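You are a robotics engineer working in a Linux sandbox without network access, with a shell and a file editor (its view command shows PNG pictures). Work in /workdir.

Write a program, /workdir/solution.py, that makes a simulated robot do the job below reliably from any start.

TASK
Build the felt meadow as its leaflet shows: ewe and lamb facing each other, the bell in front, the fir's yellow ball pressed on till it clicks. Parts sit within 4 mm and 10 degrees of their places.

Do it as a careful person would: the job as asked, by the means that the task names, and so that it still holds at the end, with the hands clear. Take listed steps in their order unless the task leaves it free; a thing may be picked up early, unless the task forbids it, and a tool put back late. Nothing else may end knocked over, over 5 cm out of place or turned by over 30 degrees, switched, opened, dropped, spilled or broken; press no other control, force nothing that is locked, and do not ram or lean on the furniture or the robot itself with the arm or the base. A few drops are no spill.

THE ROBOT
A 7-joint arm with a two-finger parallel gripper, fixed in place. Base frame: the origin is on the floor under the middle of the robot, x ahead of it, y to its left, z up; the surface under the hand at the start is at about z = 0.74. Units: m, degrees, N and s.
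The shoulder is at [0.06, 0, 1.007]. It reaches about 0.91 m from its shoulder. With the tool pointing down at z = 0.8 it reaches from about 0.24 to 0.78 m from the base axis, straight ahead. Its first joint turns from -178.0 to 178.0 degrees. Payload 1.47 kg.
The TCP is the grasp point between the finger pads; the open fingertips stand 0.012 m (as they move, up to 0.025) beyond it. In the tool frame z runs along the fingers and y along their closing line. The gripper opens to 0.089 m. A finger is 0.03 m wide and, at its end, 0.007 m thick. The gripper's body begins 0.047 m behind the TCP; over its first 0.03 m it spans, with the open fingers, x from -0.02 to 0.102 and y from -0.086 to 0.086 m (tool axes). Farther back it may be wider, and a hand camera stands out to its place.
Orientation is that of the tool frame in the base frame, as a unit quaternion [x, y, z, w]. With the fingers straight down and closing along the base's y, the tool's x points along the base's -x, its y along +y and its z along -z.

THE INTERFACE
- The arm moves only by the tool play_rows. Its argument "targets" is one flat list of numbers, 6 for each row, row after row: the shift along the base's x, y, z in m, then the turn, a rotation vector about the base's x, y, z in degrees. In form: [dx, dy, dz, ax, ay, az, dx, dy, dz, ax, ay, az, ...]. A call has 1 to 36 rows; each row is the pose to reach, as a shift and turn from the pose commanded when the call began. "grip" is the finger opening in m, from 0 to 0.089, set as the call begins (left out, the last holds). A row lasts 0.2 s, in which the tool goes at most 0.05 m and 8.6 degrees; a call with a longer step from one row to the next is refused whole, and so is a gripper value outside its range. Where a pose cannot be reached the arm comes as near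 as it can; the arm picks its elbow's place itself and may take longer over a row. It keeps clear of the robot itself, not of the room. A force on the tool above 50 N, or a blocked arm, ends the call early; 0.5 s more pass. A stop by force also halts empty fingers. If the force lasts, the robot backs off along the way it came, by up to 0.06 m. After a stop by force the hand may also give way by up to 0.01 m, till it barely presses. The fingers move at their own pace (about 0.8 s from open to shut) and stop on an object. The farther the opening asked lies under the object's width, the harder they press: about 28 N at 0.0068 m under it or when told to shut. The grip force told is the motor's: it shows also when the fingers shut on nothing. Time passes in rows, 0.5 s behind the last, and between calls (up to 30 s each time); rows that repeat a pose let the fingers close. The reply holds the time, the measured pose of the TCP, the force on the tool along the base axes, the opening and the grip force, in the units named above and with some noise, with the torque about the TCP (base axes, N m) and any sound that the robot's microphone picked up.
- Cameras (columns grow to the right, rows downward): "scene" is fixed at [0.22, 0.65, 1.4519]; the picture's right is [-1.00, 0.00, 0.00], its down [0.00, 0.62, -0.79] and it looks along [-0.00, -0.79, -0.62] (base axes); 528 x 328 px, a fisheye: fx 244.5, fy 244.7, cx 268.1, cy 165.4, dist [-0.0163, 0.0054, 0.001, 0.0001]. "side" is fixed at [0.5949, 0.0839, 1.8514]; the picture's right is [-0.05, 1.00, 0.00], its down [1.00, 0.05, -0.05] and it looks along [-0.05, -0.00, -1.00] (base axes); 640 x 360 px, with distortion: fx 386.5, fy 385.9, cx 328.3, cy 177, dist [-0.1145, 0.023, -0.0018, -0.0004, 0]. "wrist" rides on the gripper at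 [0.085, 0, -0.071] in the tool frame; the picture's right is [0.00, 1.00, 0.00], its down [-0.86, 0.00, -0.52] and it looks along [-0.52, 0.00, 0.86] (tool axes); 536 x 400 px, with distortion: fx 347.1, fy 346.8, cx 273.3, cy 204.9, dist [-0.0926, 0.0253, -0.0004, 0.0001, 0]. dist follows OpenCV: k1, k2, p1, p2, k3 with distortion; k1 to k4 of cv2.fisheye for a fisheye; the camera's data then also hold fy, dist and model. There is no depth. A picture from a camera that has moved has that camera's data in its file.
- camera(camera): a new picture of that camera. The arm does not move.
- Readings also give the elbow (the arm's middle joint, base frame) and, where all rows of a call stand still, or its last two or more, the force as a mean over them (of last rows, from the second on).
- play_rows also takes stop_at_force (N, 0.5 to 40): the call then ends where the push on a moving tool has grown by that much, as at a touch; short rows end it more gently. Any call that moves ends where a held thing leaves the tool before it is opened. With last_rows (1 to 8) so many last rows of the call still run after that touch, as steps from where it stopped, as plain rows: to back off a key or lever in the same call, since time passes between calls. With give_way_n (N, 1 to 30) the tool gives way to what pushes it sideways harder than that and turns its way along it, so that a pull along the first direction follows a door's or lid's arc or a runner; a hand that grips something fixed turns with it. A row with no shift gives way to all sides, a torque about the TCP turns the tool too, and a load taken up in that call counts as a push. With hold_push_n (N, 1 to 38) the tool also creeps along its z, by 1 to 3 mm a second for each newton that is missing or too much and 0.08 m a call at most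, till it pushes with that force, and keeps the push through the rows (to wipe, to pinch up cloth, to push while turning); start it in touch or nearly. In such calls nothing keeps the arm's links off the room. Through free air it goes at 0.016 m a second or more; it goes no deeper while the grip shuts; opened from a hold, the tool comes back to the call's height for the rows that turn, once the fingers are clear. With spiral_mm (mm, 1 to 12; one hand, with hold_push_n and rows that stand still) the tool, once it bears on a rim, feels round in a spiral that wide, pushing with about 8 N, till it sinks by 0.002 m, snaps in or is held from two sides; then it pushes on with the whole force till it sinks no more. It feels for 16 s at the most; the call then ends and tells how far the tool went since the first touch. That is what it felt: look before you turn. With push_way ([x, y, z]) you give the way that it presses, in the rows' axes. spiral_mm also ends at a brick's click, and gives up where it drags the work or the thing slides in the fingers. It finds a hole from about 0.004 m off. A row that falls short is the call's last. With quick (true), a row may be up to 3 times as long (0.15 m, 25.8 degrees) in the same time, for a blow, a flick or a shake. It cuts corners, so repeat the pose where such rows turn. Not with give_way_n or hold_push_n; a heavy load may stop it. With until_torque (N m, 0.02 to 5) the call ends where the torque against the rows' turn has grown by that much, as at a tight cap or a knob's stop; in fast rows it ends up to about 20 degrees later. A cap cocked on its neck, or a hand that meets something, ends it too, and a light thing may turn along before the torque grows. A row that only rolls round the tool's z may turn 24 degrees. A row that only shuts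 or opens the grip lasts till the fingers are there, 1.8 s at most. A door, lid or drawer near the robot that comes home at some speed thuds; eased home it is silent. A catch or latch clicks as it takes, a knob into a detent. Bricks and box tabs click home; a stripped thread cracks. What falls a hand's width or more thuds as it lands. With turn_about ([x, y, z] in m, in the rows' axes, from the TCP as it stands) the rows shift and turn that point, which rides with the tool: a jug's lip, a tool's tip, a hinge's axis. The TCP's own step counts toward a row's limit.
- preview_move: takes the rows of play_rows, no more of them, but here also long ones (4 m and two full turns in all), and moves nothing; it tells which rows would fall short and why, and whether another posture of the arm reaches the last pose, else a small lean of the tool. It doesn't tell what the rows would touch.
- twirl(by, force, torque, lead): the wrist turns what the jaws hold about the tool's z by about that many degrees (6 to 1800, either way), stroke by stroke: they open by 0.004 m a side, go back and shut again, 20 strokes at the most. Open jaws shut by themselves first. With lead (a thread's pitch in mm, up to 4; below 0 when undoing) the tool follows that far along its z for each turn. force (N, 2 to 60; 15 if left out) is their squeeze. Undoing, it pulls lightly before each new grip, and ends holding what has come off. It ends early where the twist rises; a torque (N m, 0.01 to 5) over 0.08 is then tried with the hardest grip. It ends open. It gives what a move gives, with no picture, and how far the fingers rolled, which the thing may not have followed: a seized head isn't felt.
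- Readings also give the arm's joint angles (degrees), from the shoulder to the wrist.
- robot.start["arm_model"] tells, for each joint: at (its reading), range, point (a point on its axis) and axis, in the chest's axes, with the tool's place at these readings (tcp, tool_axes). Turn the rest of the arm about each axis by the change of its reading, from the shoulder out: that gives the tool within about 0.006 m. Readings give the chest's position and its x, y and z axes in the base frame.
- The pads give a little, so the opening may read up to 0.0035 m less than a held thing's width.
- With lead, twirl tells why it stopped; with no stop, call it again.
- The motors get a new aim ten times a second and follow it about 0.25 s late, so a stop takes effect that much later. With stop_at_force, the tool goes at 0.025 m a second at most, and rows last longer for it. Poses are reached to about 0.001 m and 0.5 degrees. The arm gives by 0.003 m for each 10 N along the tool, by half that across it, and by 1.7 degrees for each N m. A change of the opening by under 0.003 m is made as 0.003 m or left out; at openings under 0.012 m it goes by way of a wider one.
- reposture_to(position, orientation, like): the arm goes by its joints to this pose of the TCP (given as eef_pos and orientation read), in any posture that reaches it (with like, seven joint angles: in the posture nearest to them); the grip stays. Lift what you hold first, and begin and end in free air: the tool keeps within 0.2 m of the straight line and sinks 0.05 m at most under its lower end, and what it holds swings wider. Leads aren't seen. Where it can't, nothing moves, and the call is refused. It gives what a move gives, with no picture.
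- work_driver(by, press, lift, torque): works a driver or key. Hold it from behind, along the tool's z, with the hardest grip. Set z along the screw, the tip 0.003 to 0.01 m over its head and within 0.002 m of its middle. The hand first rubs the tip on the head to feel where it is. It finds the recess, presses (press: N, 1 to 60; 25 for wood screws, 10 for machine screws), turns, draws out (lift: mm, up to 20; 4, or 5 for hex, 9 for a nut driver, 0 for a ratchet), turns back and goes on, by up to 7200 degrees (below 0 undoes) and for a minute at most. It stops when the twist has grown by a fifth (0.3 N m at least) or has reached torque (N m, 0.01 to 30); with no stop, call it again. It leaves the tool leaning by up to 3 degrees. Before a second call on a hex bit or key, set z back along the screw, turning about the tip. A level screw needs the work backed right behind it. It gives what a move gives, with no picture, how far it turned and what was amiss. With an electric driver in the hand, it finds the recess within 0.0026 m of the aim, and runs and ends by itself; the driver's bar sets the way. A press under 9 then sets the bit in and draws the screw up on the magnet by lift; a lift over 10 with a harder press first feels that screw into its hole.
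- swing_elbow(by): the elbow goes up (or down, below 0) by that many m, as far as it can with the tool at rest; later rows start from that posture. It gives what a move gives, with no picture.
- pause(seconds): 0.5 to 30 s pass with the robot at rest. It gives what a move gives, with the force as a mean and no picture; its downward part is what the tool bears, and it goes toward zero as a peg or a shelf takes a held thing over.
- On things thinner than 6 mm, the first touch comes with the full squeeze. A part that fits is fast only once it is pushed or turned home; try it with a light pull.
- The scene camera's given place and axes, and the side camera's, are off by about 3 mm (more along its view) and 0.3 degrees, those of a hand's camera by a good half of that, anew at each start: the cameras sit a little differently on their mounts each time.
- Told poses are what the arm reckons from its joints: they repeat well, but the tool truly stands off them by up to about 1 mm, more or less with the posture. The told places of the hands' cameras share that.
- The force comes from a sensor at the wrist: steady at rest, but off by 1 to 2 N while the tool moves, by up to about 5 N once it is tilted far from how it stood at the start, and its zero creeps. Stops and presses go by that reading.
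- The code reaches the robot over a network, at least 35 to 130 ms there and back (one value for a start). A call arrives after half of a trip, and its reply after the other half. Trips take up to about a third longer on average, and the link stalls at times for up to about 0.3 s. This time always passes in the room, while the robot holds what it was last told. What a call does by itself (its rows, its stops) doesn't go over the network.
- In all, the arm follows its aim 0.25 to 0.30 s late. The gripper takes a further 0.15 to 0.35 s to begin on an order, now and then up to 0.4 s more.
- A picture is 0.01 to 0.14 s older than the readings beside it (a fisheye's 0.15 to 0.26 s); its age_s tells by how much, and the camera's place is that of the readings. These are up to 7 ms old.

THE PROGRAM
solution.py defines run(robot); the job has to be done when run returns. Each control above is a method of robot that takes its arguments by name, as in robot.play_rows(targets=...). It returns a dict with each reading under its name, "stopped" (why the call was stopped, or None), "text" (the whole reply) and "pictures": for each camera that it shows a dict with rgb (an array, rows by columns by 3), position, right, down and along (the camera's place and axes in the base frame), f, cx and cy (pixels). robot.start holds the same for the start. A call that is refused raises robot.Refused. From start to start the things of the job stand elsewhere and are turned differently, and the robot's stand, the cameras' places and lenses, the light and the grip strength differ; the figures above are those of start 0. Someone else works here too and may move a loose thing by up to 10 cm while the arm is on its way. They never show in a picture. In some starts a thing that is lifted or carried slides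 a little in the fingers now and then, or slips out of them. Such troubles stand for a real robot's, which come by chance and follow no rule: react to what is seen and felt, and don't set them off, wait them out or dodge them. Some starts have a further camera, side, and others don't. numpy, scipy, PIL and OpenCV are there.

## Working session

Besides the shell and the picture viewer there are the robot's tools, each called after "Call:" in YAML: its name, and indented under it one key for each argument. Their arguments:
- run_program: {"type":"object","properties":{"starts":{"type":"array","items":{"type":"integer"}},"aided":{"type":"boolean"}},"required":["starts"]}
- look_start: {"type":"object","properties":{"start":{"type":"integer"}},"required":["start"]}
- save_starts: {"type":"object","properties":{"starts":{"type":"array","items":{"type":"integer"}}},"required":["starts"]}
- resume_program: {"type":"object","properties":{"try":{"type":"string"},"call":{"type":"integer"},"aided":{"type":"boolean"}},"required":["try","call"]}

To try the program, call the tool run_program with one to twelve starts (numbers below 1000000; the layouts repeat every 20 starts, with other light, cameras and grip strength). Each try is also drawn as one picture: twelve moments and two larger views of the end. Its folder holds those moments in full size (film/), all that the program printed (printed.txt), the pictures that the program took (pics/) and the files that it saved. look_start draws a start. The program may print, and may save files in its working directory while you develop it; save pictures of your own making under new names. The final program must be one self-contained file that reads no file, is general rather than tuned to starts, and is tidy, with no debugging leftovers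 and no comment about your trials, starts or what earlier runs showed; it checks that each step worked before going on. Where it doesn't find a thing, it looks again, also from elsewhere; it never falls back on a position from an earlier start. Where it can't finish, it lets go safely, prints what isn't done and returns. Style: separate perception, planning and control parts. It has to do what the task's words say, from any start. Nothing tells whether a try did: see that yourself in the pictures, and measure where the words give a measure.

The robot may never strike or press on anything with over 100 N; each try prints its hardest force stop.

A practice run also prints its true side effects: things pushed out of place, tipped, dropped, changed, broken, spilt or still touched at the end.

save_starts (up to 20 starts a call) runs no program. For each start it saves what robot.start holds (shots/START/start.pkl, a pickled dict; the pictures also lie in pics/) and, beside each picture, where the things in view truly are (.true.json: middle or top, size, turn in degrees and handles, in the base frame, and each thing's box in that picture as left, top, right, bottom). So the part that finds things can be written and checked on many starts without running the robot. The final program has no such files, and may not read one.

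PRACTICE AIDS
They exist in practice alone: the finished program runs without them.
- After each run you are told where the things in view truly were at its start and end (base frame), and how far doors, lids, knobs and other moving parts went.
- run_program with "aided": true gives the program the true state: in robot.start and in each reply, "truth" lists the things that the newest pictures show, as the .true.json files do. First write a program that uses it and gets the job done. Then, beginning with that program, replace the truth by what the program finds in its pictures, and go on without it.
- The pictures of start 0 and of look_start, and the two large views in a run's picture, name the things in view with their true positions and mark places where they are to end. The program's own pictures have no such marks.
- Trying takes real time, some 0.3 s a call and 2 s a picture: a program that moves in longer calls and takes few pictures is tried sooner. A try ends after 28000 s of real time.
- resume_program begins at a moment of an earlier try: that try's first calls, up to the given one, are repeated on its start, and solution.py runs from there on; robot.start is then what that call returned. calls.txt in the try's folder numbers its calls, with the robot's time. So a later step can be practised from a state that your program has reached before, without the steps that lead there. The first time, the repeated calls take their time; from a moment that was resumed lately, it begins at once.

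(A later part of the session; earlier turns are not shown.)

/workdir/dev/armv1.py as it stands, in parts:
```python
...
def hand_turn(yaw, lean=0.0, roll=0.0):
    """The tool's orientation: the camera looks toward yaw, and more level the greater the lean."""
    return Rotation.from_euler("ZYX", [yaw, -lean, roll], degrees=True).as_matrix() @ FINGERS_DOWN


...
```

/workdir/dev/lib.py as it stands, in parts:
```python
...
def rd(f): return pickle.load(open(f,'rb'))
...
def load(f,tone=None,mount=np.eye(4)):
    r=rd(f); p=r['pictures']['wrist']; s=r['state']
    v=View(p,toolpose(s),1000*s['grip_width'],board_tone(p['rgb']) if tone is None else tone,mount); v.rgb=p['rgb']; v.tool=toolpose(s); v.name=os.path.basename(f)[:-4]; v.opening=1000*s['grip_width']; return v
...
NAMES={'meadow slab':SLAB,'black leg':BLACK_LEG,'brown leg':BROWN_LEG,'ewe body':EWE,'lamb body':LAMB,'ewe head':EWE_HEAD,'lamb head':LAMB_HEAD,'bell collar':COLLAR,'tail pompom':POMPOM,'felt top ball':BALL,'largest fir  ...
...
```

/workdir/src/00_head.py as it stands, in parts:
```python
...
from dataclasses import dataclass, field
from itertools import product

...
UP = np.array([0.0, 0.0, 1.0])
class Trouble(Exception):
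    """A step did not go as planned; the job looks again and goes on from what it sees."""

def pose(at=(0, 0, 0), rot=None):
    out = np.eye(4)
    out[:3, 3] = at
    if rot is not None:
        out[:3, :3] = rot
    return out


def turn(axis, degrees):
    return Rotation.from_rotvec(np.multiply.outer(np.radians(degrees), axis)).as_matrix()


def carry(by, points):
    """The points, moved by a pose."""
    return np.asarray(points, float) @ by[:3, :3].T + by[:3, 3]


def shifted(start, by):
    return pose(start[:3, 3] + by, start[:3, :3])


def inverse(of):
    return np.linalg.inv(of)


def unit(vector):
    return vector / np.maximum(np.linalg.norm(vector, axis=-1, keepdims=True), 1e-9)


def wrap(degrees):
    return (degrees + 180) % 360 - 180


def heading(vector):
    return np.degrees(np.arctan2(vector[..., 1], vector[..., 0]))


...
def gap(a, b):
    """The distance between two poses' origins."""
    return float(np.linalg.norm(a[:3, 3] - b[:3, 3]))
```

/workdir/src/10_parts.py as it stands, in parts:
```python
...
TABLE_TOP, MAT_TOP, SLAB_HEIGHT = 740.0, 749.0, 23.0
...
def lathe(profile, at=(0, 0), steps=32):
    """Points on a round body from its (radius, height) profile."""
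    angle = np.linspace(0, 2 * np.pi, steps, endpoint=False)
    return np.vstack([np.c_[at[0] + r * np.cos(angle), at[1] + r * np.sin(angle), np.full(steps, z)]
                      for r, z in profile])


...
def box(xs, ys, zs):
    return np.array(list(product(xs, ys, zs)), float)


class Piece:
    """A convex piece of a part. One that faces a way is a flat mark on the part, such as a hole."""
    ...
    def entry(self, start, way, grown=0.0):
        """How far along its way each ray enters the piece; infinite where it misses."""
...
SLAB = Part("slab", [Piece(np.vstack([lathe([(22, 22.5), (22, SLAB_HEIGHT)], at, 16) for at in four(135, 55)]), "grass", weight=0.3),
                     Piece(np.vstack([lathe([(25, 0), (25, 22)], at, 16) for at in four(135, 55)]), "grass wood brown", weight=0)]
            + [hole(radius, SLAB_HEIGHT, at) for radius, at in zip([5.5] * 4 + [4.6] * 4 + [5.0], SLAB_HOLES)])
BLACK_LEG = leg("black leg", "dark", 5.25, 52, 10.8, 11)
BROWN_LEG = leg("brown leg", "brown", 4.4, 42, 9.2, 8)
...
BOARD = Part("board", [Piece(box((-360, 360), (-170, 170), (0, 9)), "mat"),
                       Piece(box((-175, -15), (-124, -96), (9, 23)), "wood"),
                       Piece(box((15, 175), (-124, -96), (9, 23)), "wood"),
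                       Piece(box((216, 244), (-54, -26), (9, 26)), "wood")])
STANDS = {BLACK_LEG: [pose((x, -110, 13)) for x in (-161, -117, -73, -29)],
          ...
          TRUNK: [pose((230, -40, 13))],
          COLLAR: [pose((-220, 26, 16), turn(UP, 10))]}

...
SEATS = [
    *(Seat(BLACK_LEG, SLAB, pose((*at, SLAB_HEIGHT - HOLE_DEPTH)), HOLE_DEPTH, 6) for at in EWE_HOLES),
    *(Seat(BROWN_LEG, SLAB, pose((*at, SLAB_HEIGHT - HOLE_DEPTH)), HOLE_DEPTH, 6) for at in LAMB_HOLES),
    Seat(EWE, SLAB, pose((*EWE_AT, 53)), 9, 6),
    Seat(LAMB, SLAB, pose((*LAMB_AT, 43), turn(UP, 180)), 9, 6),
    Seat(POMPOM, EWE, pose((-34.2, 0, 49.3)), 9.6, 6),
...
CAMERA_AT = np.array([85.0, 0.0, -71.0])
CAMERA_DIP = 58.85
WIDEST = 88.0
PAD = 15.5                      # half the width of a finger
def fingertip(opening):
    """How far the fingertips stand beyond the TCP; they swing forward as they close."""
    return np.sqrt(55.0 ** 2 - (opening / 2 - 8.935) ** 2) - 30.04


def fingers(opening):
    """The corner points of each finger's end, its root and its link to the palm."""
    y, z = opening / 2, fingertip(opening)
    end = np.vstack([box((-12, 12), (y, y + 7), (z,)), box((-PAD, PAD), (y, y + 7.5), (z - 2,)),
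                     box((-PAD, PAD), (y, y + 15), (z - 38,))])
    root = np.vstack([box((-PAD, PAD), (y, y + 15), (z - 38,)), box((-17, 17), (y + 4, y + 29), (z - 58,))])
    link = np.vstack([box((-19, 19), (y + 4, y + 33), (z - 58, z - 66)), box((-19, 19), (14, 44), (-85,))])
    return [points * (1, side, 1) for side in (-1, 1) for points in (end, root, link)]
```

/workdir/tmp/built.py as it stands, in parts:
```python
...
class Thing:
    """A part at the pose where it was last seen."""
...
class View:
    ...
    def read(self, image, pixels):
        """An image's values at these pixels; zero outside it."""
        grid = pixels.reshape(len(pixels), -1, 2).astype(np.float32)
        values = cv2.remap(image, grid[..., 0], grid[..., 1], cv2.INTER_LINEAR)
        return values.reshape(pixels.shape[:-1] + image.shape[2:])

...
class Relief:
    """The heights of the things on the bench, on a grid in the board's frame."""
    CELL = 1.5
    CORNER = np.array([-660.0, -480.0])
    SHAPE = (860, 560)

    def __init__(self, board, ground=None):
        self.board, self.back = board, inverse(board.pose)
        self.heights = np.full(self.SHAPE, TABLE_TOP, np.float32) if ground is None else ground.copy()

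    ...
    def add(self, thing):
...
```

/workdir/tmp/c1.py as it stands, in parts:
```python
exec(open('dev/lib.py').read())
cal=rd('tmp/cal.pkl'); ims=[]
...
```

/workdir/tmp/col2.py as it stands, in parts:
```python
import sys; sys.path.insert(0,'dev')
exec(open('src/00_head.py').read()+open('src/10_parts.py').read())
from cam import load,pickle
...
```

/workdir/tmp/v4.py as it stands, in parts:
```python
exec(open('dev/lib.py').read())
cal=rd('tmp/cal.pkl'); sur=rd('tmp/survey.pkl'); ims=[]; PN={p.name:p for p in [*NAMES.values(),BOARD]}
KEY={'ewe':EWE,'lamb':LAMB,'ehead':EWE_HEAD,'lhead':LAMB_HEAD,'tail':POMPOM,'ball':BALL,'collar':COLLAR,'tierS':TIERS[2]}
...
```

View /workdir/tmp/a.png

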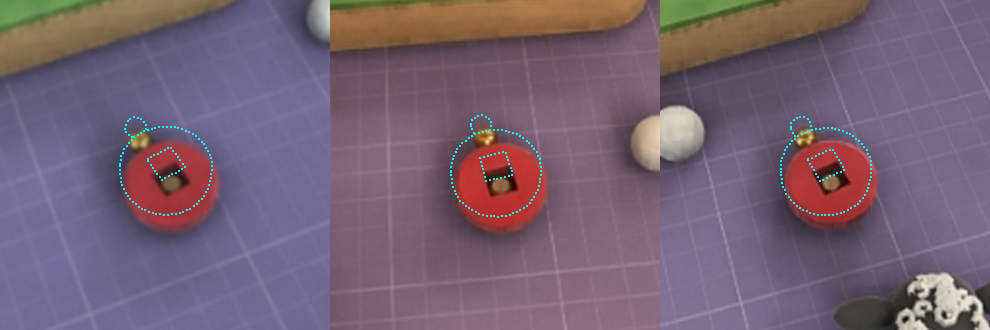

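```bash
cd /workdir; awk '/^def run/,0' runs/014_start49/solution.py | cut -c1-220 | head -48; grep -v cmd runs/014_start49/log.txt | cut -c1-150 | tail -32
```

```text
def run(robot):
    sys.stdout=open('log.txt','w')
    a=Arm(robot); Y=SY+90; T0=time.time()
    take(a,'trunk',[390.3,-310.2,880-30],180,8,z=1.06); put(a,'trunk',S(112,35,772+97),180,8,13,z=1.06)
    take(a,'ball',[384.1,-406.4,751],120,22,gy=17,z=0.96); R=down(180); p=S(112,35,885.5+2)/1000+[0,0,tip(0.018)]
    over(a,p,R,0.96); a.go(p+[0,0,0.002],R,step=0.01,hold=1); settle(a,p+[0,0,0.002],R)
    for k in range(2): a.go(p+[0,0,-0.012],R,step=0.001,stop_at_force=4); rep(a,'touch')
    a.shot('ball_set'); a.grip(0.034); a.go(p+[0,0,0.03],step=0.015); a.shot('ball_free'); a.grip(0); rep(a,'shut')
    p=S(112,35,885.5+18.3)/1000+[0,0,tip(0)]
    a.go(p+[0,0,0.003],R,step=0.01,hold=1); settle(a,p+[0,0,0.003],R)
    a.go(p+[0,0,-0.012],R,step=0.001,stop_at_force=3); rep(a,'touch')
    for k in range(20):
        a.rows([(np.r_[p[:2],a.p[2]-0.002],R)]*2); rep(a,'press')
        if k%4==0: a.shot(f'press{k:02d}')
        if a.last['force'][2]>44 or a.last['stopped'] or 'click' in a.last['text']: break
    print(a.last['text'], [k for k in a.last])
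    a.shot('ball_pressed'); a.go(a.p+[0,0,0.04],step=0.015); a.grip(0.088); a.shot('ball_done')
    # servo
    a.go([0.47,-0.05,0.95],down(160),hold=2); c=a.p.copy(); R=a.R; base=np.zeros(3)
    def mv(d,n=2,tag=''):
        nonlocal base
        t=[]
        for k in range(1,n+1): t+=list(np.array(d)/1000*min(1,k/max(1,n-1)))+[0,0,0]
        a.take(robot.play_rows(targets=[float(x) for x in t])); base=base+d
        print(tag,'cmd',base.round(1),'err',((a.p-c)*1000-base).round(1),(a.R*R.inv()).as_rotvec(degrees=True).round(1),a.last['joint angles'])
    for rep_ in range(2):
        for k in range(6): mv([0,0,-3.0])
        mv([0,0,18.0],4)
    mv([0,0,-10.0],3)
    for k in range(3): mv([0,0,0.0],4)
    for k in range(6): mv([0.3,0,0])
    for k in range(6): mv([-0.3,0,0])
    for k in range(6): mv([0,0.3,0])
    for k in range(6): mv([0,-0.3,0])
    for k in range(5): mv([0.4,0.4,-3])
    for k in range(5): mv([-0.4,-0.4,-3])
    sys.stdout.flush()
touch        t=60 p=[396.7  24.7 910.7] ang=[-179.9    0.     0.3] F=[0.0, 0.2, 1.0] T=[-0.03, -0.01, 0.0] w=0.019 gf=4.9 5: the force on the tool cha
shut         t=63 p=[395.   24.8 942.2] ang=[-179.9    0.     0.3] F=[-0.16, -0.09, 0.42] T=[0.02, -0.02, 0.0] w=0.0 gf=22.7 
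touch        t=72 p=[397.   24.2 920.2] ang=[179.5   0.   -0.2] F=[-0.1, 0.2, 1.3] T=[-0.02, -0.01, 0.0] w=0.0 gf=22.1 15: the force on the tool chan
press        t=73 p=[396.5  25.  920. ] ang=[-179.9   -0.2    0.2] F=[-0.3, 0.2, 3.6] T=[-0.01, -0.03, -0.01] w=0.0 gf=21.9 
press        t=74 p=[396.8  23.9 919.9] ang=[-179.9   -0.2   -0.3] F=[-0.1, 0.1, 7.0] T=[-0.02, -0.01, 0.0] w=0.0 gf=21.7 
press        t=75 p=[397.2  24.7 919.5] ang=[-179.9   -0.1    0.1] F=[-0.3, 0.1, 10.2] T=[-0.01, -0.04, 0.0] w=0.0 gf=21.6 
press        t=76 p=[395.9  24.5 919.3] ang=[-179.9   -0.2    0.1] F=[-0.1, 0.0, 11.9] T=[-0.01, -0.01, -0.01] w=0.0 gf=22.0 
press        t=77 p=[396.8  23.9 919.1] ang=[179.7  -0.    0. ] F=[-0.1, 0.3, 15.3] T=[-0.04, -0.01, -0.01] w=0.0 gf=21.6 
press        t=78 p=[397.   24.8 918.2] ang=[-179.8   -0.3   -0.1] F=[-0.1, 0.3, 16.8] T=[-0.01, 0.0, 0.0] w=0.0 gf=21.5 
      | heard: snap
press        t=79 p=[395.9  24.4 918.2] ang=[-179.8   -0.3    0.2] F=[0.1, 0.0, 20.2] T=[0.03, 0.01, 0.0] w=0.0 gf=22.0 
press        t=80 p=[397.7  24.5 918.2] ang=[179.7   0.   -0.1] F=[-0.4, 0.1, 23.4] T=[0.02, -0.04, -0.01] w=0.0 gf=22.5 
press        t=81 p=[396.4  24.4 918.1] ang=[179.7  -0.2  -0.1] F=[-0.3, 0.3, 26.6] T=[0.0, -0.04, -0.01] w=0.0 gf=21.8 
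press        t=82 p=[396.7  24.9 918.1] ang=[-179.7   -0.2    0.1] F=[-0.3, 0.1, 30.0] T=[0.03, -0.04, -0.01] w=0.0 gf=22.0 
press        t=83 p=[397.2  24.6 918. ] ang=[-179.7   -0.    -0.2] F=[-0.3, 0.1, 33.3] T=[0.02, -0.03, 0.0] w=0.0 gf=22.1 
press        t=84 p=[396.9  23.4 918.2] ang=[179.9  -0.    0. ] F=[0.0, 0.2, 36.3] T=[0.05, 0.03, 0.01] w=0.0 gf=22.0 
press        t=85 p=[397.   24.9 917.9] ang=[179.9  -0.3   0.1] F=[-0.6, 0.4, 39.9] T=[-0.02, -0.02, 0.0] w=0.0 gf=21.7 
press        t=86 p=[397.2  24.5 917.8] ang=[179.9  -0.    0.2] F=[-0.3, 0.5, 43.5] T=[0.0, -0.02, 0.0] w=0.0 gf=22.0 
press        t=87 p=[396.7  23.9 917.8] ang=[180.   -0.1  -0.3] F=[-0.4, 0.2, 46.7] T=[0.01, -0.02, 0.01] w=0.0 gf=22.0 
time: 87.4
eef_pos: [0.3967, 0.0239, 0.9178]
orientation: [1.0, 0.0, 0.001, -0.003]
force: [-0.4, 0.2, 46.7]
wrist_torque: [0.01, -0.02, 0.01]
grip_width: 0.0
gripper_force: 22.0
joint angles: [-12.9, -23.4, 16.1, 147.4, 8.0, 55.2, -2.7]
elbow: [-0.0051, 0.0299, 1.296]
joints allow a turn about the tool's z of: [220.0, -230.0]
chest position: [-0.0006, 0.0001, 1.007]
chest axes: [[1.0, 0.0, 0.0006], [0.0, 1.0, 0.0001], [-0.0006, -0.0001, 1.0]] ['stopped', 'text', 'time', 'eef_pos', 'orientation', 'force', 'wrist_to
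off [-0.0121  0.0004 -0.0279]
```

```bash
cd /workdir; python - <<'E'
s=open('src/10_parts.py').read()
s=s.replace('''                       Piece(box((216, 244), (-54, -26), (9, 26)), "wood")])''','''                       Piece(box((216, 244), (-54, -26), (9, 26)), "wood"),
                       Piece(lathe([(9, 9), (9, 16)], (-225, 25)), "wood", weight=0)])''')
s=s.replace("COLLAR: [pose((-220, 26, 16), turn(UP, 10))]}","COLLAR: [pose((-225, 25, 16), turn(UP, 10))]}")
s+='''

# The rest of the hand: palm, camera, cable box, body and wrist.
HAND = [box((-20, 20), (-45, 45), (-47, -85)), box((20, 108), (-24, 24), (-58, -100)),
        box((-62, -40), (-30, 30), (-88, -130)), lathe([(42, -77), (42, -190)], steps=12),
        lathe([(50, -190), (50, -350)], steps=12)]


def furniture(x, y):
    """The heights of what stands round the board, in its frame: leaflet, laundry, cabinet and wall."""
    leaflet = np.where(abs(x) < 260, np.clip((y - 190) / 0.6, 0, 290), 0)
    laundry = np.clip(1.2 * (-418 - x), 0, 95)
    walls = (x > 405) & (y > 140) | (x > 472) & (y > -80) | (y > 390)
    return TABLE_TOP + np.maximum(leaflet, laundry) + 2000 * walls
'''
s=s.replace("for points in (end, root, link)]\n\n\n\n","for points in (end, root, link)]\n\n\n")
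open('src/10_parts.py','w').write(s+"\n\n")
s=open('src/00_head.py').read()
s=s.replace("from itertools import product","from functools import lru_cache\nfrom itertools import product")
s=s.replace('''def pose(at=(0, 0, 0), rot=None):
    out = np.eye(4)
    out[:3, 3] = at
    if rot is not None:
        out[:3, :3] = rot
    return out
''','''def pose(at=(0, 0, 0), rot=np.eye(3)):
    """One pose, or a stack of them."""
    out = np.zeros(np.broadcast_shapes(np.shape(at)[:-1], rot.shape[:-2]) + (4, 4))
    out[..., :3, :3], out[..., :3, 3], out[..., 3, 3] = rot, at, 1
    return out
''')
s=s.replace('''    return pose(start[:3, 3] + by, start[:3, :3])
''','''    return pose(start[..., :3, 3] + by, start[..., :3, :3])


def raised(start, by):
    return shifted(start, np.multiply.outer(by, UP))
''')
s=s.replace('''    return float(np.linalg.norm(a[:3, 3] - b[:3, 3]))
''','''    return float(np.linalg.norm(a[:3, 3] - b[:3, 3]))


def swing(a, b):
    """The turn from one pose to another, as a rotation vector."""
    return Rotation.from_matrix(b[..., :3, :3] @ np.swapaxes(a[..., :3, :3], -1, -2)).as_rotvec(degrees=True)
''')
open('src/00_head.py','w').write(s)
E
cat > src/30_plan.py <<'E'
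# ---------------------------------------------------------------------------------------------
# Planning: grasps, views and paths that the arm reaches and that keep the hand off everything.
# ---------------------------------------------------------------------------------------------

SHOULDER = np.array([60.0, 0.0, 1007.0])
FINGERS_DOWN = np.diag([-1.0, 1.0, -1.0])
LONGEST_STRETCH = 644.0
FINGER_GAPS = (8.0, 5.0, 3.5)   # room between an open finger and a part, best first
ROW_SHIFT, ROW_TURN = 45.0, 7.5


def hand_turn(yaw, lean=0.0, roll=0.0):
    """The tool's orientation: the camera looks toward yaw, and more level the greater the lean."""
    angles = np.stack(np.broadcast_arrays(yaw, np.negative(lean), roll), -1)
    return Rotation.from_euler("ZYX", angles, degrees=True).as_matrix() @ FINGERS_DOWN


def hand_angles(tools):
    """About the angle of the last joint, and the hand's lean and roll."""
    rot = tools[..., :3, :3] @ FINGERS_DOWN
    return (wrap(heading(tools[..., :3, 3] - SHOULDER) + 180 - heading(rot[..., 0])),
            np.degrees(np.arcsin(np.clip(rot[..., 2, 0], -1, 1))),
            np.degrees(np.arctan2(rot[..., 2, 1], rot[..., 2, 2])))


def stretch(tools):
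    """How far the arm's wrist has to be from its shoulder."""
    along = tools[..., :3, 2]
    flange = tools[..., :3, 3] - 247 * along - SHOULDER
    outward = unit(flange - along * (flange * along).sum(-1, keepdims=True))
    return np.linalg.norm(flange - 76 * outward, axis=-1)


def strain(tools):
    """How awkward these poses are for the arm; infinite where it cannot take them."""
    wrist, lean, roll = hand_angles(tools)
    length = stretch(tools)
    cost = (lean / 20) ** 2 + (roll / 12) ** 2 + (wrist / 110) ** 4 + np.maximum(length - 620, 0) / 8
    able = (length < LONGEST_STRETCH) & (length > 260) & (abs(wrist) < 135) & (abs(lean) < 61) & (abs(roll) < 31)
    return np.where(able, cost, np.inf)


def skin(corners, step):
    """Points all over the surface of a convex shape."""
    points = []
    for a, b, c in corners[ConvexHull(corners).simplices]:
        count = int(np.linalg.norm([b - a, c - a, c - b], axis=1).max() / step * 1.5) + 1
        i, j = np.nonzero(np.add.outer(range(count + 1), range(count + 1)) <= count)
        points.append(a + (np.outer(i, b - a) + np.outer(j, c - a)) / count)
    points = np.vstack(points)
    return np.vstack([corners, points[np.unique((points / step).round(), axis=0, return_index=True)[1]]])


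@lru_cache(maxsize=None)
def hand_points(opening):
    """Points on the fingers' ends, and points on the rest of the hand."""
    shapes = fingers(opening)
    ends = [skin(corners, 4.5) for corners in shapes[::3]]
    rest = [skin(corners, 13) for corners in shapes[1::3] + shapes[2::3] + HAND[:-2]]
    return np.float32(np.vstack(ends)), np.float32(np.vstack(rest + [skin(corners, 26) for corners in HAND[-2:]]))


class Relief:
    """The heights of the things on the bench, on a grid in the board's frame."""
    CELL = 1.5
    CORNER = np.array([-660.0, -480.0])
    SHAPE = (860, 600)

    def __init__(self, board, ground=None):
        self.board, self.back = board, inverse(board.pose)
        self.heights = np.full(self.SHAPE, TABLE_TOP, np.float32) if ground is None else ground.copy()

    def cells(self, points):
        flat = (points @ np.float32(self.back[:2, :3].T) + np.float32(self.back[:2, 3] - self.CORNER)) / self.CELL + 0.5
        return tuple(np.moveaxis(np.clip(flat, 0, np.subtract(self.SHAPE, 1)).astype(np.int32), -1, 0))

    def grid(self):
        """The places of the rows and of the columns in the board's frame."""
        return [corner + self.CELL * index for corner, index in zip(self.CORNER, np.ogrid[:self.SHAPE[0], :self.SHAPE[1]])]

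    def height(self, points):
        return self.heights[self.cells(points)]

    def on_table(self, point):
        x, y, _ = carry(self.back, point)
        return -500 < x < 425 and -215 < y < 205

    def plus(self, *things):
        out = Relief(self.board, self.heights)
        for thing, piece in ((thing, piece) for thing in things for piece in thing.part.pieces if piece.faces is None):
            rows, columns = (np.arange(i.min(), i.max() + 1) for i in self.cells(carry(thing.pose, piece.corners)))
            cells = np.stack(np.meshgrid(rows, columns, indexing="ij"), -1).reshape(-1, 2)
            above = np.c_[cells * self.CELL + self.CORNER, np.full(len(cells), 500)]
            into = inverse(thing.pose) @ self.board.pose
            drops = piece.entry(carry(into, above), -into[:3, 2])
            index = tuple(cells.T)
            out.heights[index] = np.maximum(out.heights[index], self.board.pose[2, 3] + 500 - drops)
        return out


class Space:
    """Where the hand may be. A pose that clears the relief can be reached straight from above."""

    def __init__(self, relief):
        self.relief = relief
        heights = np.maximum(relief.heights, furniture(*relief.grid()), dtype=np.float32)
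        self.tight, self.roomy, self.wide = (
            cv2.dilate(heights, cv2.getStructuringElement(cv2.MORPH_ELLIPSE, (size, size))) for size in (3, 7, 11))

    def _above(self, tools, points, *maps):
        points = np.float32(points) @ np.float32(np.swapaxes(tools[:, :3, :3], 1, 2)) + np.float32(tools[:, None, :3, 3])
        cells = self.relief.cells(points)
        return [(points[..., 2] - heights[cells]).min(1) for heights in maps]

    def room(self, tools, opening):
        """How much lower the hand could go at each pose, and whether its fingers come close to something."""
        ends, rest = hand_points(round(opening))
        tight, roomy = self._above(tools, ends, self.tight, self.roomy)
        return np.minimum(tight - 0.7, self._above(tools, rest, self.wide)[0] - 3), roomy < np.minimum(tight - 2, 0)

    def headroom(self, tools, opening, load=np.zeros((0, 3))):
        """How far the hand and its load are above everything near them, and how far above the board."""
        ends, rest = hand_points(round(opening))
        points = np.vstack([ends[::3], rest, load])
        return self._above(tools, points, self.wide, np.broadcast_to(MAT_TOP, self.wide.shape))

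    def hides(self, tools, targets):
        """Whether something stands between the camera and each target."""
        eyes = tools[:, :3, :3] @ CAMERA_AT + tools[:, :3, 3]
        points = targets + (eyes - targets) * np.linspace(0.15, 0.9, 30)[:, None, None]
        return (points[..., 2] < self.relief.height(points)).any(0)


def view_pose(target, yaw, dip, distance):
    rot = hand_turn(yaw, CAMERA_DIP - dip)
    along = rot @ [-np.cos(np.radians(CAMERA_DIP)), 0, np.sin(np.radians(CAMERA_DIP))]
    return pose(target - along * np.asarray(distance)[..., None] - rot @ CAMERA_AT, rot)


def plan_view(space, target, yaws, dip, distance):
    """The tool's pose for a look at a target, as near as may be to one of these yaws."""
    yaw, dips, scale = np.array(list(product(yaws[0] + np.arange(0, 360, 12), dip + np.arange(-8, 41, 8), (1, 1.2, 1.5, 2)))).T
    tools = view_pose(target, yaw, dips, distance * scale)
    aside = abs(wrap(np.subtract.outer(yaw, yaws))).min(1)
    costs = 0.2 * strain(raised(tools, 15)) + (aside / 30) ** 2 + ((dips - dip) / 14) ** 2 + 4 * (scale - 1)
    costs += 6 * space.hides(tools, target)
    for chosen in np.array_split(np.argsort(costs), 12):
        near, low = space.headroom(tools[chosen], WIDEST)
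        free = chosen[(near > 20) & (low > 75) & np.isfinite(costs[chosen])]
        if len(free):
            return tools[free[0]]
    raise Trouble("there is no place to look from")


def paced(states, step):
    """Tool poses, a row apart, along a line of (x, y, z, wrist, lean, roll)."""
    def tools(of):
        return pose(of[:, :3], hand_turn(heading(of[:, :3] - SHOULDER) + 180 - of[:, 3], of[:, 4], of[:, 5]))

    turns = np.linalg.norm(swing(tools(states[:-1]), tools(states[1:])), axis=1)
    effort = np.cumsum(np.r_[0, np.maximum(np.linalg.norm(np.diff(states[:, :3], axis=0), axis=1) / step, turns / ROW_TURN)])
    marks = np.linspace(0, effort[-1], int(effort[-1]) + 2)[1:]
    return list(tools(np.column_stack([np.interp(marks, effort, column) for column in states.T])))


def state_of(tool):
    return np.r_[tool[:3, 3], hand_angles(tool)]


def arch(heights):
    """The lowest line over these heights that never sags."""
    index = np.arange(len(heights))
    top = np.sort(ConvexHull(np.c_[np.r_[index, 0, index[-1]], np.r_[heights, 0, 0]]).vertices)[:-2]
    return np.interp(index, top, heights[top])


def flight(space, start, goal, opening, load):
    """Rows that rise, cross over everything and come down; None if the arm cannot go that way."""
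    length = np.linalg.norm((goal - start)[:2])
    share = np.linspace(0, 1, int(max(length / 8, abs(goal - start)[3:].max() / 3)) + 3)
    states = start + np.outer(share, goal - start)
    tools = pose(states[:, :3], hand_turn(heading(states[:, :3] - SHOULDER) + 180 - states[:, 3], *states[:, 4:].T))
    near, low = space.headroom(tools, opening, load)
    underway = np.minimum(share, 1 - share) * length > 60
    lift = arch(states[:, 2] + np.max([0 * near, 15 - near, np.where(underway, 80 - low, 0)], axis=0)) - states[:, 2]
    if stretch(raised(tools, lift)).max() > LONGEST_STRETCH + 5:
        return None
    states[:, 2] += lift
    rows = paced(states, ROW_SHIFT)
    if lift[0] > 2:
        rise = paced(np.array([start, states[0]]), 30)
        rows = rise + rise[-1:] + rows
    if lift[-1] > 2:
        rows += rows[-1:] + paced(np.array([states[-1], goal]), 25)
    return rows


def plan_route(space, start, goal, opening, load):
    """Rows to the goal: straight over, or else by way of the open middle of the board, turning there."""
    end = state_of(goal)
    ways = [[start, end]]
    for x in (0, 200):
        hub = carry(space.relief.board.pose, (x, -110, 190))
        ways.append([start, np.r_[hub, start[3:]], np.r_[hub, end[3:]], end])
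    for way in ways:
        legs = [flight(space, a, b, opening, load) for a, b in zip(way, way[1:])]
        if None not in legs:
            return sum(legs, [])[:-1] + [goal]
    raise Trouble("there is no free way")


@dataclass(eq=False)
class Grasp:
    hold: Hold
    tool: np.ndarray
    opening: float
    held: np.ndarray            # the part's pose in the tool frame


@dataclass(eq=False)
class Placing:
    goal: np.ndarray            # the part's pose
    opening: float
    short: float                # how far above its goal the part has to be let go


@dataclass(eq=False)
class Target:
    """The poses in which a part may end, how far above them it first touches, and from where it may drop."""
    goals: np.ndarray
    depth: float
    slack: float


def twins(part):
    """The turns of a part that leave it as it was."""
    spins = pose(rot=turn(UP, np.arange(0, 360, 15 if part.round else 360)))
    flipped = pose((0, 0, part.height), turn([1.0, 0, 0], 180)) @ spins
    return np.vstack([spins, flipped]) if part.reversible else spins


def grips(part):
    """Each way to hold a part: its hold, the tool's pose in the part's frame, and its cost."""
    for rank, hold in enumerate(part.holds):
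        for way, lean in product(hold.ways or (90,), np.arange(-180, 180, 7.5)):
            rot = hand_turn(way - 90, lean)
            for slide, (shallow, bite) in product((0, 4, -4, 8, -8, 11.5, -11.5), enumerate(hold.bites)):
                at = hold.at + rot @ (slide, 0, bite - fingertip(hold.width))
                yield hold, pose(at, rot), 3 * rank + shallow + (slide / 8) ** 2 + 0.02 * abs(abs(way) - 90) * (rank == 0)


def clearances(shut_space, open_space, tools, width, slack=0.0, depth=1.0):
    """For each pose: the cost of the best opening, that opening, and how far short the hand has to stop."""
    shut, cramped = shut_space.room(tools, width)
    options = []
    for rank, spare in enumerate(FINGER_GAPS):
        opening = min(width + 2 * spare, WIDEST)
        room, close = open_space.room(tools, opening)
        short = np.maximum(-np.minimum(room, shut), 0)
        cost = 0.7 * rank + 1.5 * (close | cramped) + 4 * short / depth
        options.append([np.where(short <= slack, cost, np.inf), np.full(len(tools), opening), short])
    options = np.array(options)
    return options[options[:, 0].argmin(0), :, np.arange(len(tools))].T


def reach_costs(tools, rise):
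    return np.maximum(strain(tools), strain(raised(tools, rise)))


def place_costs(space, tools, width, target, goals):
    costs, openings, shorts = clearances(space, space, tools, width, target.slack, target.depth)
    return costs + 2 * space.hides(raised(tools, target.depth + 40), goals[:, :3, 3] + UP * (target.depth + 3)), openings, shorts


def plan_grasp(space, thing, target, wrist, variety=0):
    """The best grasp of a thing that also lets the hand put it on the target, or None.
    After a failure, variety makes other grasps come first."""
    holds, local, own = zip(*grips(thing.part))
    local = np.array(local)[:, None]
    starts, beside = thing.pose @ twins(thing.part), Space(space.relief.plus(thing))
    rng = np.random.default_rng(variety)
    picks, places = starts @ local, target.goals @ local
    pick_strain = reach_costs(picks, 25) + abs(hand_angles(picks)[0] - wrist) / 150 + rng.random(len(starts)) * variety
    place_strain = reach_costs(places, target.depth + 15)
    own = own + rng.random(len(own)) * variety
    bounds = own + pick_strain.min(1) + place_strain.min(1)
    best, least = None, np.inf
    for k in np.argsort(bounds):
        if bounds[k] >= least:
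            break
        a, b = (np.flatnonzero(costs[k] - costs[k].min() < least - bounds[k]) for costs in (pick_strain, place_strain))
        taking, openings, _ = clearances(space, beside, picks[k, a], holds[k].width)
        if taking.min() + bounds[k] >= least:
            continue
        putting = place_costs(space, places[k, b], holds[k].width, target, target.goals[b])[0]
        turning = abs(np.subtract.outer(hand_angles(picks[k, a])[0], hand_angles(places[k, b])[0])) / 200
        totals = own[k] + np.add.outer(taking + pick_strain[k, a], putting + place_strain[k, b]) + turning
        if totals.min() < least:
            least, i = totals.min(), totals.min(1).argmin()
            best = Grasp(holds[k], picks[k, a[i]], openings[i], inverse(local[k, 0]))
    return best


def plan_placing(space, held, width, target, wrist, stickiness=200):
    """The best way to put what the hand holds on the target, or None."""
    tools = target.goals @ inverse(held)
    costs, openings, shorts = place_costs(space, tools, width, target, target.goals)
    costs = costs + reach_costs(tools, target.depth + 15) + abs(hand_angles(tools)[0] - wrist) / stickiness
    best = costs.argmin()
    return Placing(target.goals[best], openings[best], shorts[best]) if np.isfinite(costs[best]) else None


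def seat_target(seat, base):
    return Target(base.pose @ seat.at @ twins(seat.part), seat.depth, seat.depth - seat.enough)


def parking_targets(relief, thing):
    """Ways to set a thing down on the freest spot of the board: upright first, then ever more tilted."""
    x, y = relief.grid()
    free = cv2.distanceTransform(np.uint8(abs(relief.heights - MAT_TOP) < 1), cv2.DIST_L2, 5) * relief.CELL
    spots = carry(relief.board.pose, np.stack(np.broadcast_arrays(x, y, MAT_TOP - TABLE_TOP), -1)[::4, ::4])
    merit = (np.minimum(free[::4, ::4], thing.part.radius + 35) - np.linalg.norm(spots - thing.middle, axis=-1) / 60
             - np.maximum(np.linalg.norm((spots - SHOULDER)[..., :2], axis=-1) - 600, 0) / 4)
    spot = spots.reshape(-1, 3)[merit.argmax()]
    for tilt in (0, 15, 30, 60, 85):
        if tilt == 0 or tilt < thing.tilt - 20:
            tips = turn([[1.0, 0, 0], [-1, 0, 0], [0, 1, 0], [0, -1, 0]][:4 if tilt else 1], tilt)
            rots = (turn(UP, np.arange(0, 360, 15))[:, None] @ tips).reshape(-1, 3, 3)
            at = spot - rots @ thing.part.middle
            at[:, 2] = MAT_TOP - (rots[:, 2] @ thing.part.corners.T).min(1)
            yield Target(pose(at, rots), 10.0, 2.0)


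def sighting(tool, load, point):
    """The tool's pose drawn aside till the camera sees a point past the fingers and their load."""
    def bearing(points):
        return np.degrees(np.arctan2(CAMERA_AT[0] - points[..., 0], points[..., 2] - CAMERA_AT[2]))

    edge = bearing(np.vstack([load, box((PAD,), (0,), (-10, 25))])).min()
    for back in range(0, 80, 5):
        aside = shifted(tool, -back * unit(tool[:3, 0] * (1, 1, 0)))
        if bearing(carry(inverse(aside), point)) < edge - 5:
            break
    return aside


E
cat > tmp/p1.py <<'E'
exec(open('dev/lib.py').read())
sv=rd('tmp/survey.pkl'); PARTS={p.name:p for p in [BOARD,*NAMES.values()]}
for i in map(int,sys.argv[1:]):
    things=[Thing(PARTS[n],p) for n,p in sv[i]]; board,slab=things[:2]; things=things[2:]
    ground=Relief(board).plus(board,slab); base={SLAB:slab}; tool=pose((400,100,1000),hand_turn(200)); print('---',i)
    for seat in SEATS:
        t0=time.time()
        c=[t for t in things if t.part is seat.part and not hasattr(t,'done')]
        if not c: print(seat.part.name,'missing'); t=Thing(seat.part,np.eye(4)); things.append(t); t.pose=base[seat.base].pose@seat.at; t.done=1; base[seat.part]=t; continue
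        t=c[0]; sp=Space(ground.plus(*[o for o in things if o is not t])); tg=seat_target(seat,base[seat.base]); note=''
        if t.tilt>8:
            for k,pt in enumerate(parking_targets(sp.relief,t)):
                g=plan_grasp(sp,t,pt,0)
                if g: break
            if g is None: print(seat.part.name,'NO PARK',t.tilt)
            else:
                pl=plan_placing(sp,g.held,g.hold.width,pt,0); note=f' parked(tilt {t.tilt:.0f} k{k} hold{t.part.holds.index(g.hold)} {np.round(hand_angles(g.tool))} -> {np.round(hand_angles(pl.goal@inverse(g.held)))})'; t.pose=pl.goal
        g=plan_grasp(sp,t,tg,hand_angles(tool)[0])
        if g is None: print(seat.part.name,'NO GRASP',note)
        else:
            pl=plan_placing(sp,g.held,g.hold.width,tg,hand_angles(g.tool)[0]); put=pl.goal@inverse(g.held); load=carry(g.held,t.part.corners); r=''
            full=Space(sp.relief.plus(t))
            try:
                y=heading(-g.tool[:3,0]); v=plan_view(full,t.middle,[y+70,y-70],62,170); r+=f' view d{np.linalg.norm(carry(v,CAMERA_AT)-t.middle):.0f} {abs(wrap(heading(-v[:3,0])-y)):.0f}'
                r+=' rows %d'%len(plan_route(full,state_of(tool),v,60,load[:0])); r+=' %d'%len(plan_route(full,state_of(v),raised(g.tool,25),60,load[:0]))
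                r+=' %d'%len(plan_route(sp,state_of(raised(g.tool,15)),raised(put,seat.depth+15),g.hold.width,load))
            except Trouble as e: r+=' !! '+str(e)
            hp=carry(g.held,g.hold.at)
            if note or '!!' in r or seat.part not in (BLACK_LEG,BROWN_LEG) or abs(hp[0])>1: print(f'{seat.part.name[:11]:11s} h{t.part.holds.index(g.hold)} sl{-hp[0]:.0f} bite{fingertip(g.hold.width)-hp[2]:.0f} gap{(g.opening-g.hold.width)/2:.0f}/{(pl.opening-g.hold.width)/2:.0f} short{pl.short:.0f}',np.round(hand_angles(g.tool)).astype(int),np.round(hand_angles(put)).astype(int),f'{stretch(g.tool):.0f}{r} {time.time()-t0:.1f}s{note}'); tool=raised(put,40)
        t.pose=base[seat.base].pose@seat.at; t.done=1; base[seat.part]=t
E
python tmp/p1.py 0 2 11
```

```text
--- 0
brown leg   h0 sl4 bite8 gap8/8 short0 [-13   1   1] [-29   0   0] 383 view d170 74 rows 11 10 7 0.2s
brown leg   h0 sl4 bite8 gap8/8 short0 [-36   1   0] [-33   0   0] 446 view d170 74 rows 12 10 7 0.2s
ewe's body  h0 sl-0 bite13 gap8/8 short0 [-104    0    0] [74  0  0] 482 view d204 74 rows 9 12 27 0.2s
lamb's body NO PARK 66.3126573714212
lamb's body NO GRASP 
tail pompom h0 sl-0 bite4 gap8/8 short1 [69  0  0] [77  0  0] 310 view d204 70 rows 14 10 4 0.1s
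collar      h0 sl-4 bite3 gap8/8 short0 [79 -9  0] [71 -8  0] 378 view d204 70 rows 11 10 5 0.2s
ewe's head  h0 sl-12 bite9 gap8/8 short0 [43  0  0] [-111    0    0] 381 view d170 70 rows 18 10 16 0.2s
lamb's head h1 sl-0 bite8 gap8/8 short0 [84  0  0] [-29   0   0] 287 view d204 70 rows 13 10 11 0.4s parked(tilt 23 k0 hold0 [ 65. -19.  14.] -> [-6.  0.  0.])
trunk       h0 sl-0 bite18 gap8/8 short0 [-20   0   0] [-19   0   0] 548 view d170 74 rows 14 10 7 0.1s
largest tie h0 sl-0 bite2 gap8/8 short23 [-22  -7   0] [-19  -8   0] 615 view d204 62 rows 10 9 6 0.2s
large tier  h0 sl0 bite2 gap8/8 short1 [-13  -7   0] [-19  -8   0] 614 view d204 62 rows 10 9 5 0.1s
small tier  h0 sl8 bite2 gap8/8 short0 [-26 -30   0] [-19 -30   0] 640 view d204 50 rows 8 7 7 0.1s
smallest ti h0 sl-0 bite4 gap8/8 short0 [-19   0   0] [-19   0   0] 586 view d204 74 rows 12 10 5 0.1s
yellow ball h0 sl-0 bite6 gap8/8 short0 [-14   0   0] [-19   0   0] 603 view d204 74 rows 14 10 6 0.2s
--- 2
brown leg   h0 sl4 bite8 gap8/8 short0 [2 0 0] [-5  0  0] 422 view d170 70 rows 11 10 6 0.2s
brown leg   h0 sl4 bite8 gap8/8 short0 [-7  0  0] [-8  0  0] 450 view d170 74 rows 12 10 7 0.2s
ewe's body  h0 sl0 bite13 gap8/8 short0 [ 0 -8  0] [-85  -7   0] 611 view d204 62 rows 7 11 10 0.1s
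lamb's body h0 sl-0 bite11 gap8/8 short0 [-73   0   0] [83  0  0] 527 view d170 74 rows 20 10 17 0.2s
tail pompom h0 sl-0 bite4 gap8/8 short2 [18  0  0] [8 0 0] 456 view d204 70 rows 21 12 6 0.1s
collar      h0 sl-0 bite4 gap8/8 short0 [-63   2   1] [-68   0   0] 566 view d204 74 rows 3 10 5 0.1s
ewe's head  h1 sl-0 bite5 gap8/8 short0 [134   0 -15] [2 0 0] 422 view d170 70 rows 14 12 15 1.3s parked(tilt 64 k1 hold3 [122. -10. -20.] -> [42. 37.  0.])
lamb's head h1 sl-0 bite8 gap8/8 short0 [17  0  0] [-4  0  0] 490 view d204 70 rows 10 10 7 0.2s
trunk       h0 sl-0 bite18 gap8/8 short0 [-11   0   0] [-13   0   0] 545 view d170 74 rows 12 10 7 0.1s
largest tie h0 sl-0 bite2 gap8/8 short23 [-10  -7   0] [-13  -8   0] 604 view d204 62 rows 11 9 6 0.1s
large tier  h0 sl4 bite2 gap8/8 short0 [ -9 -15   0] [-13 -15   0] 634 view d204 50 rows 9 7 5 0.1s
small tier NO PARK 27.42454428404452
small tier  h0 sl8 bite2 gap8/8 short0 [ 33 -37 -25] [  2 -60   0] 590 view d204 58 rows 7 28 7 0.2s
smallest ti h0 sl-4 bite4 gap8/8 short0 [-4  0  0] [2 0 0] 601 view d204 70 rows 12 10 5 0.1s
yellow ball h0 sl-4 bite6 gap8/8 short0 [-5  0  0] [2 0 0] 564 view d204 70 rows 8 10 6 0.1s
--- 11
brown leg   h0 sl4 bite8 gap8/8 short0 [-3  1  0] [-10   0   0] 437 view d170 70 rows 11 10 6 0.2s
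brown leg   h0 sl4 bite8 gap8/8 short0 [-13   1   0] [-13   0   0] 471 view d170 74 rows 12 10 7 0.2s
ewe's body  h0 sl0 bite13 gap8/8 short0 [-84  -7   0] [-90  -8   0] 643 view d204 74 rows 8 13 5 0.1s
lamb's body h0 sl-0 bite11 gap8/8 short0 [ 4  2 -2] [-102    0    0] 521 view d170 70 rows 12 10 18 0.1s
tail pompom h0 sl-0 bite4 gap8/8 short2 [-62   0   0] [-57   0   0] 575 view d204 74 rows 12 10 5 0.1s
collar      h0 sl-0 bite4 gap8/8 short0 [-87   3   0] [-92   0   0] 551 view d204 74 rows 5 10 5 0.1s
ewe's head  h1 sl-0 bite8 gap8/8 short0 [22  0  0] [-3  0  0] 501 view d170 70 rows 8 10 9 0.2s
lamb's head h0 sl12 bite9 gap8/8 short0 [83  0  0] [-98   0   0] 492 view d204 70 rows 5 10 21 0.3s
trunk       h0 sl-0 bite18 gap8/8 short0 [-46  -7   0] [-47  -8   0] 543 view d170 74 rows 20 10 7 0.1s
largest tie h0 sl4 bite2 gap8/8 short22 [-42 -15   0] [-47 -15   0] 617 view d204 62 rows 11 9 6 0.2s
large tier  h0 sl4 bite2 gap8/8 short0 [  0 -15   0] [ -2 -15   0] 634 view d204 46 rows 5 7 5 0.1s
small tier  h0 sl12 bite4 gap8/8 short0 [-11 -37   0] [-17 -38   0] 637 view d204 50 rows 8 7 7 0.1s
smallest ti h0 sl-0 bite2 gap8/8 short0 [-19  -7   0] [-17  -8   0] 463 view d204 74 rows 12 10 5 0.1s
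yellow ball h0 sl8 bite6 gap8/8 short0 [-23  -8   0] [-17  -8   0] 561 view d204 74 rows 12 10 7 0.1s
```

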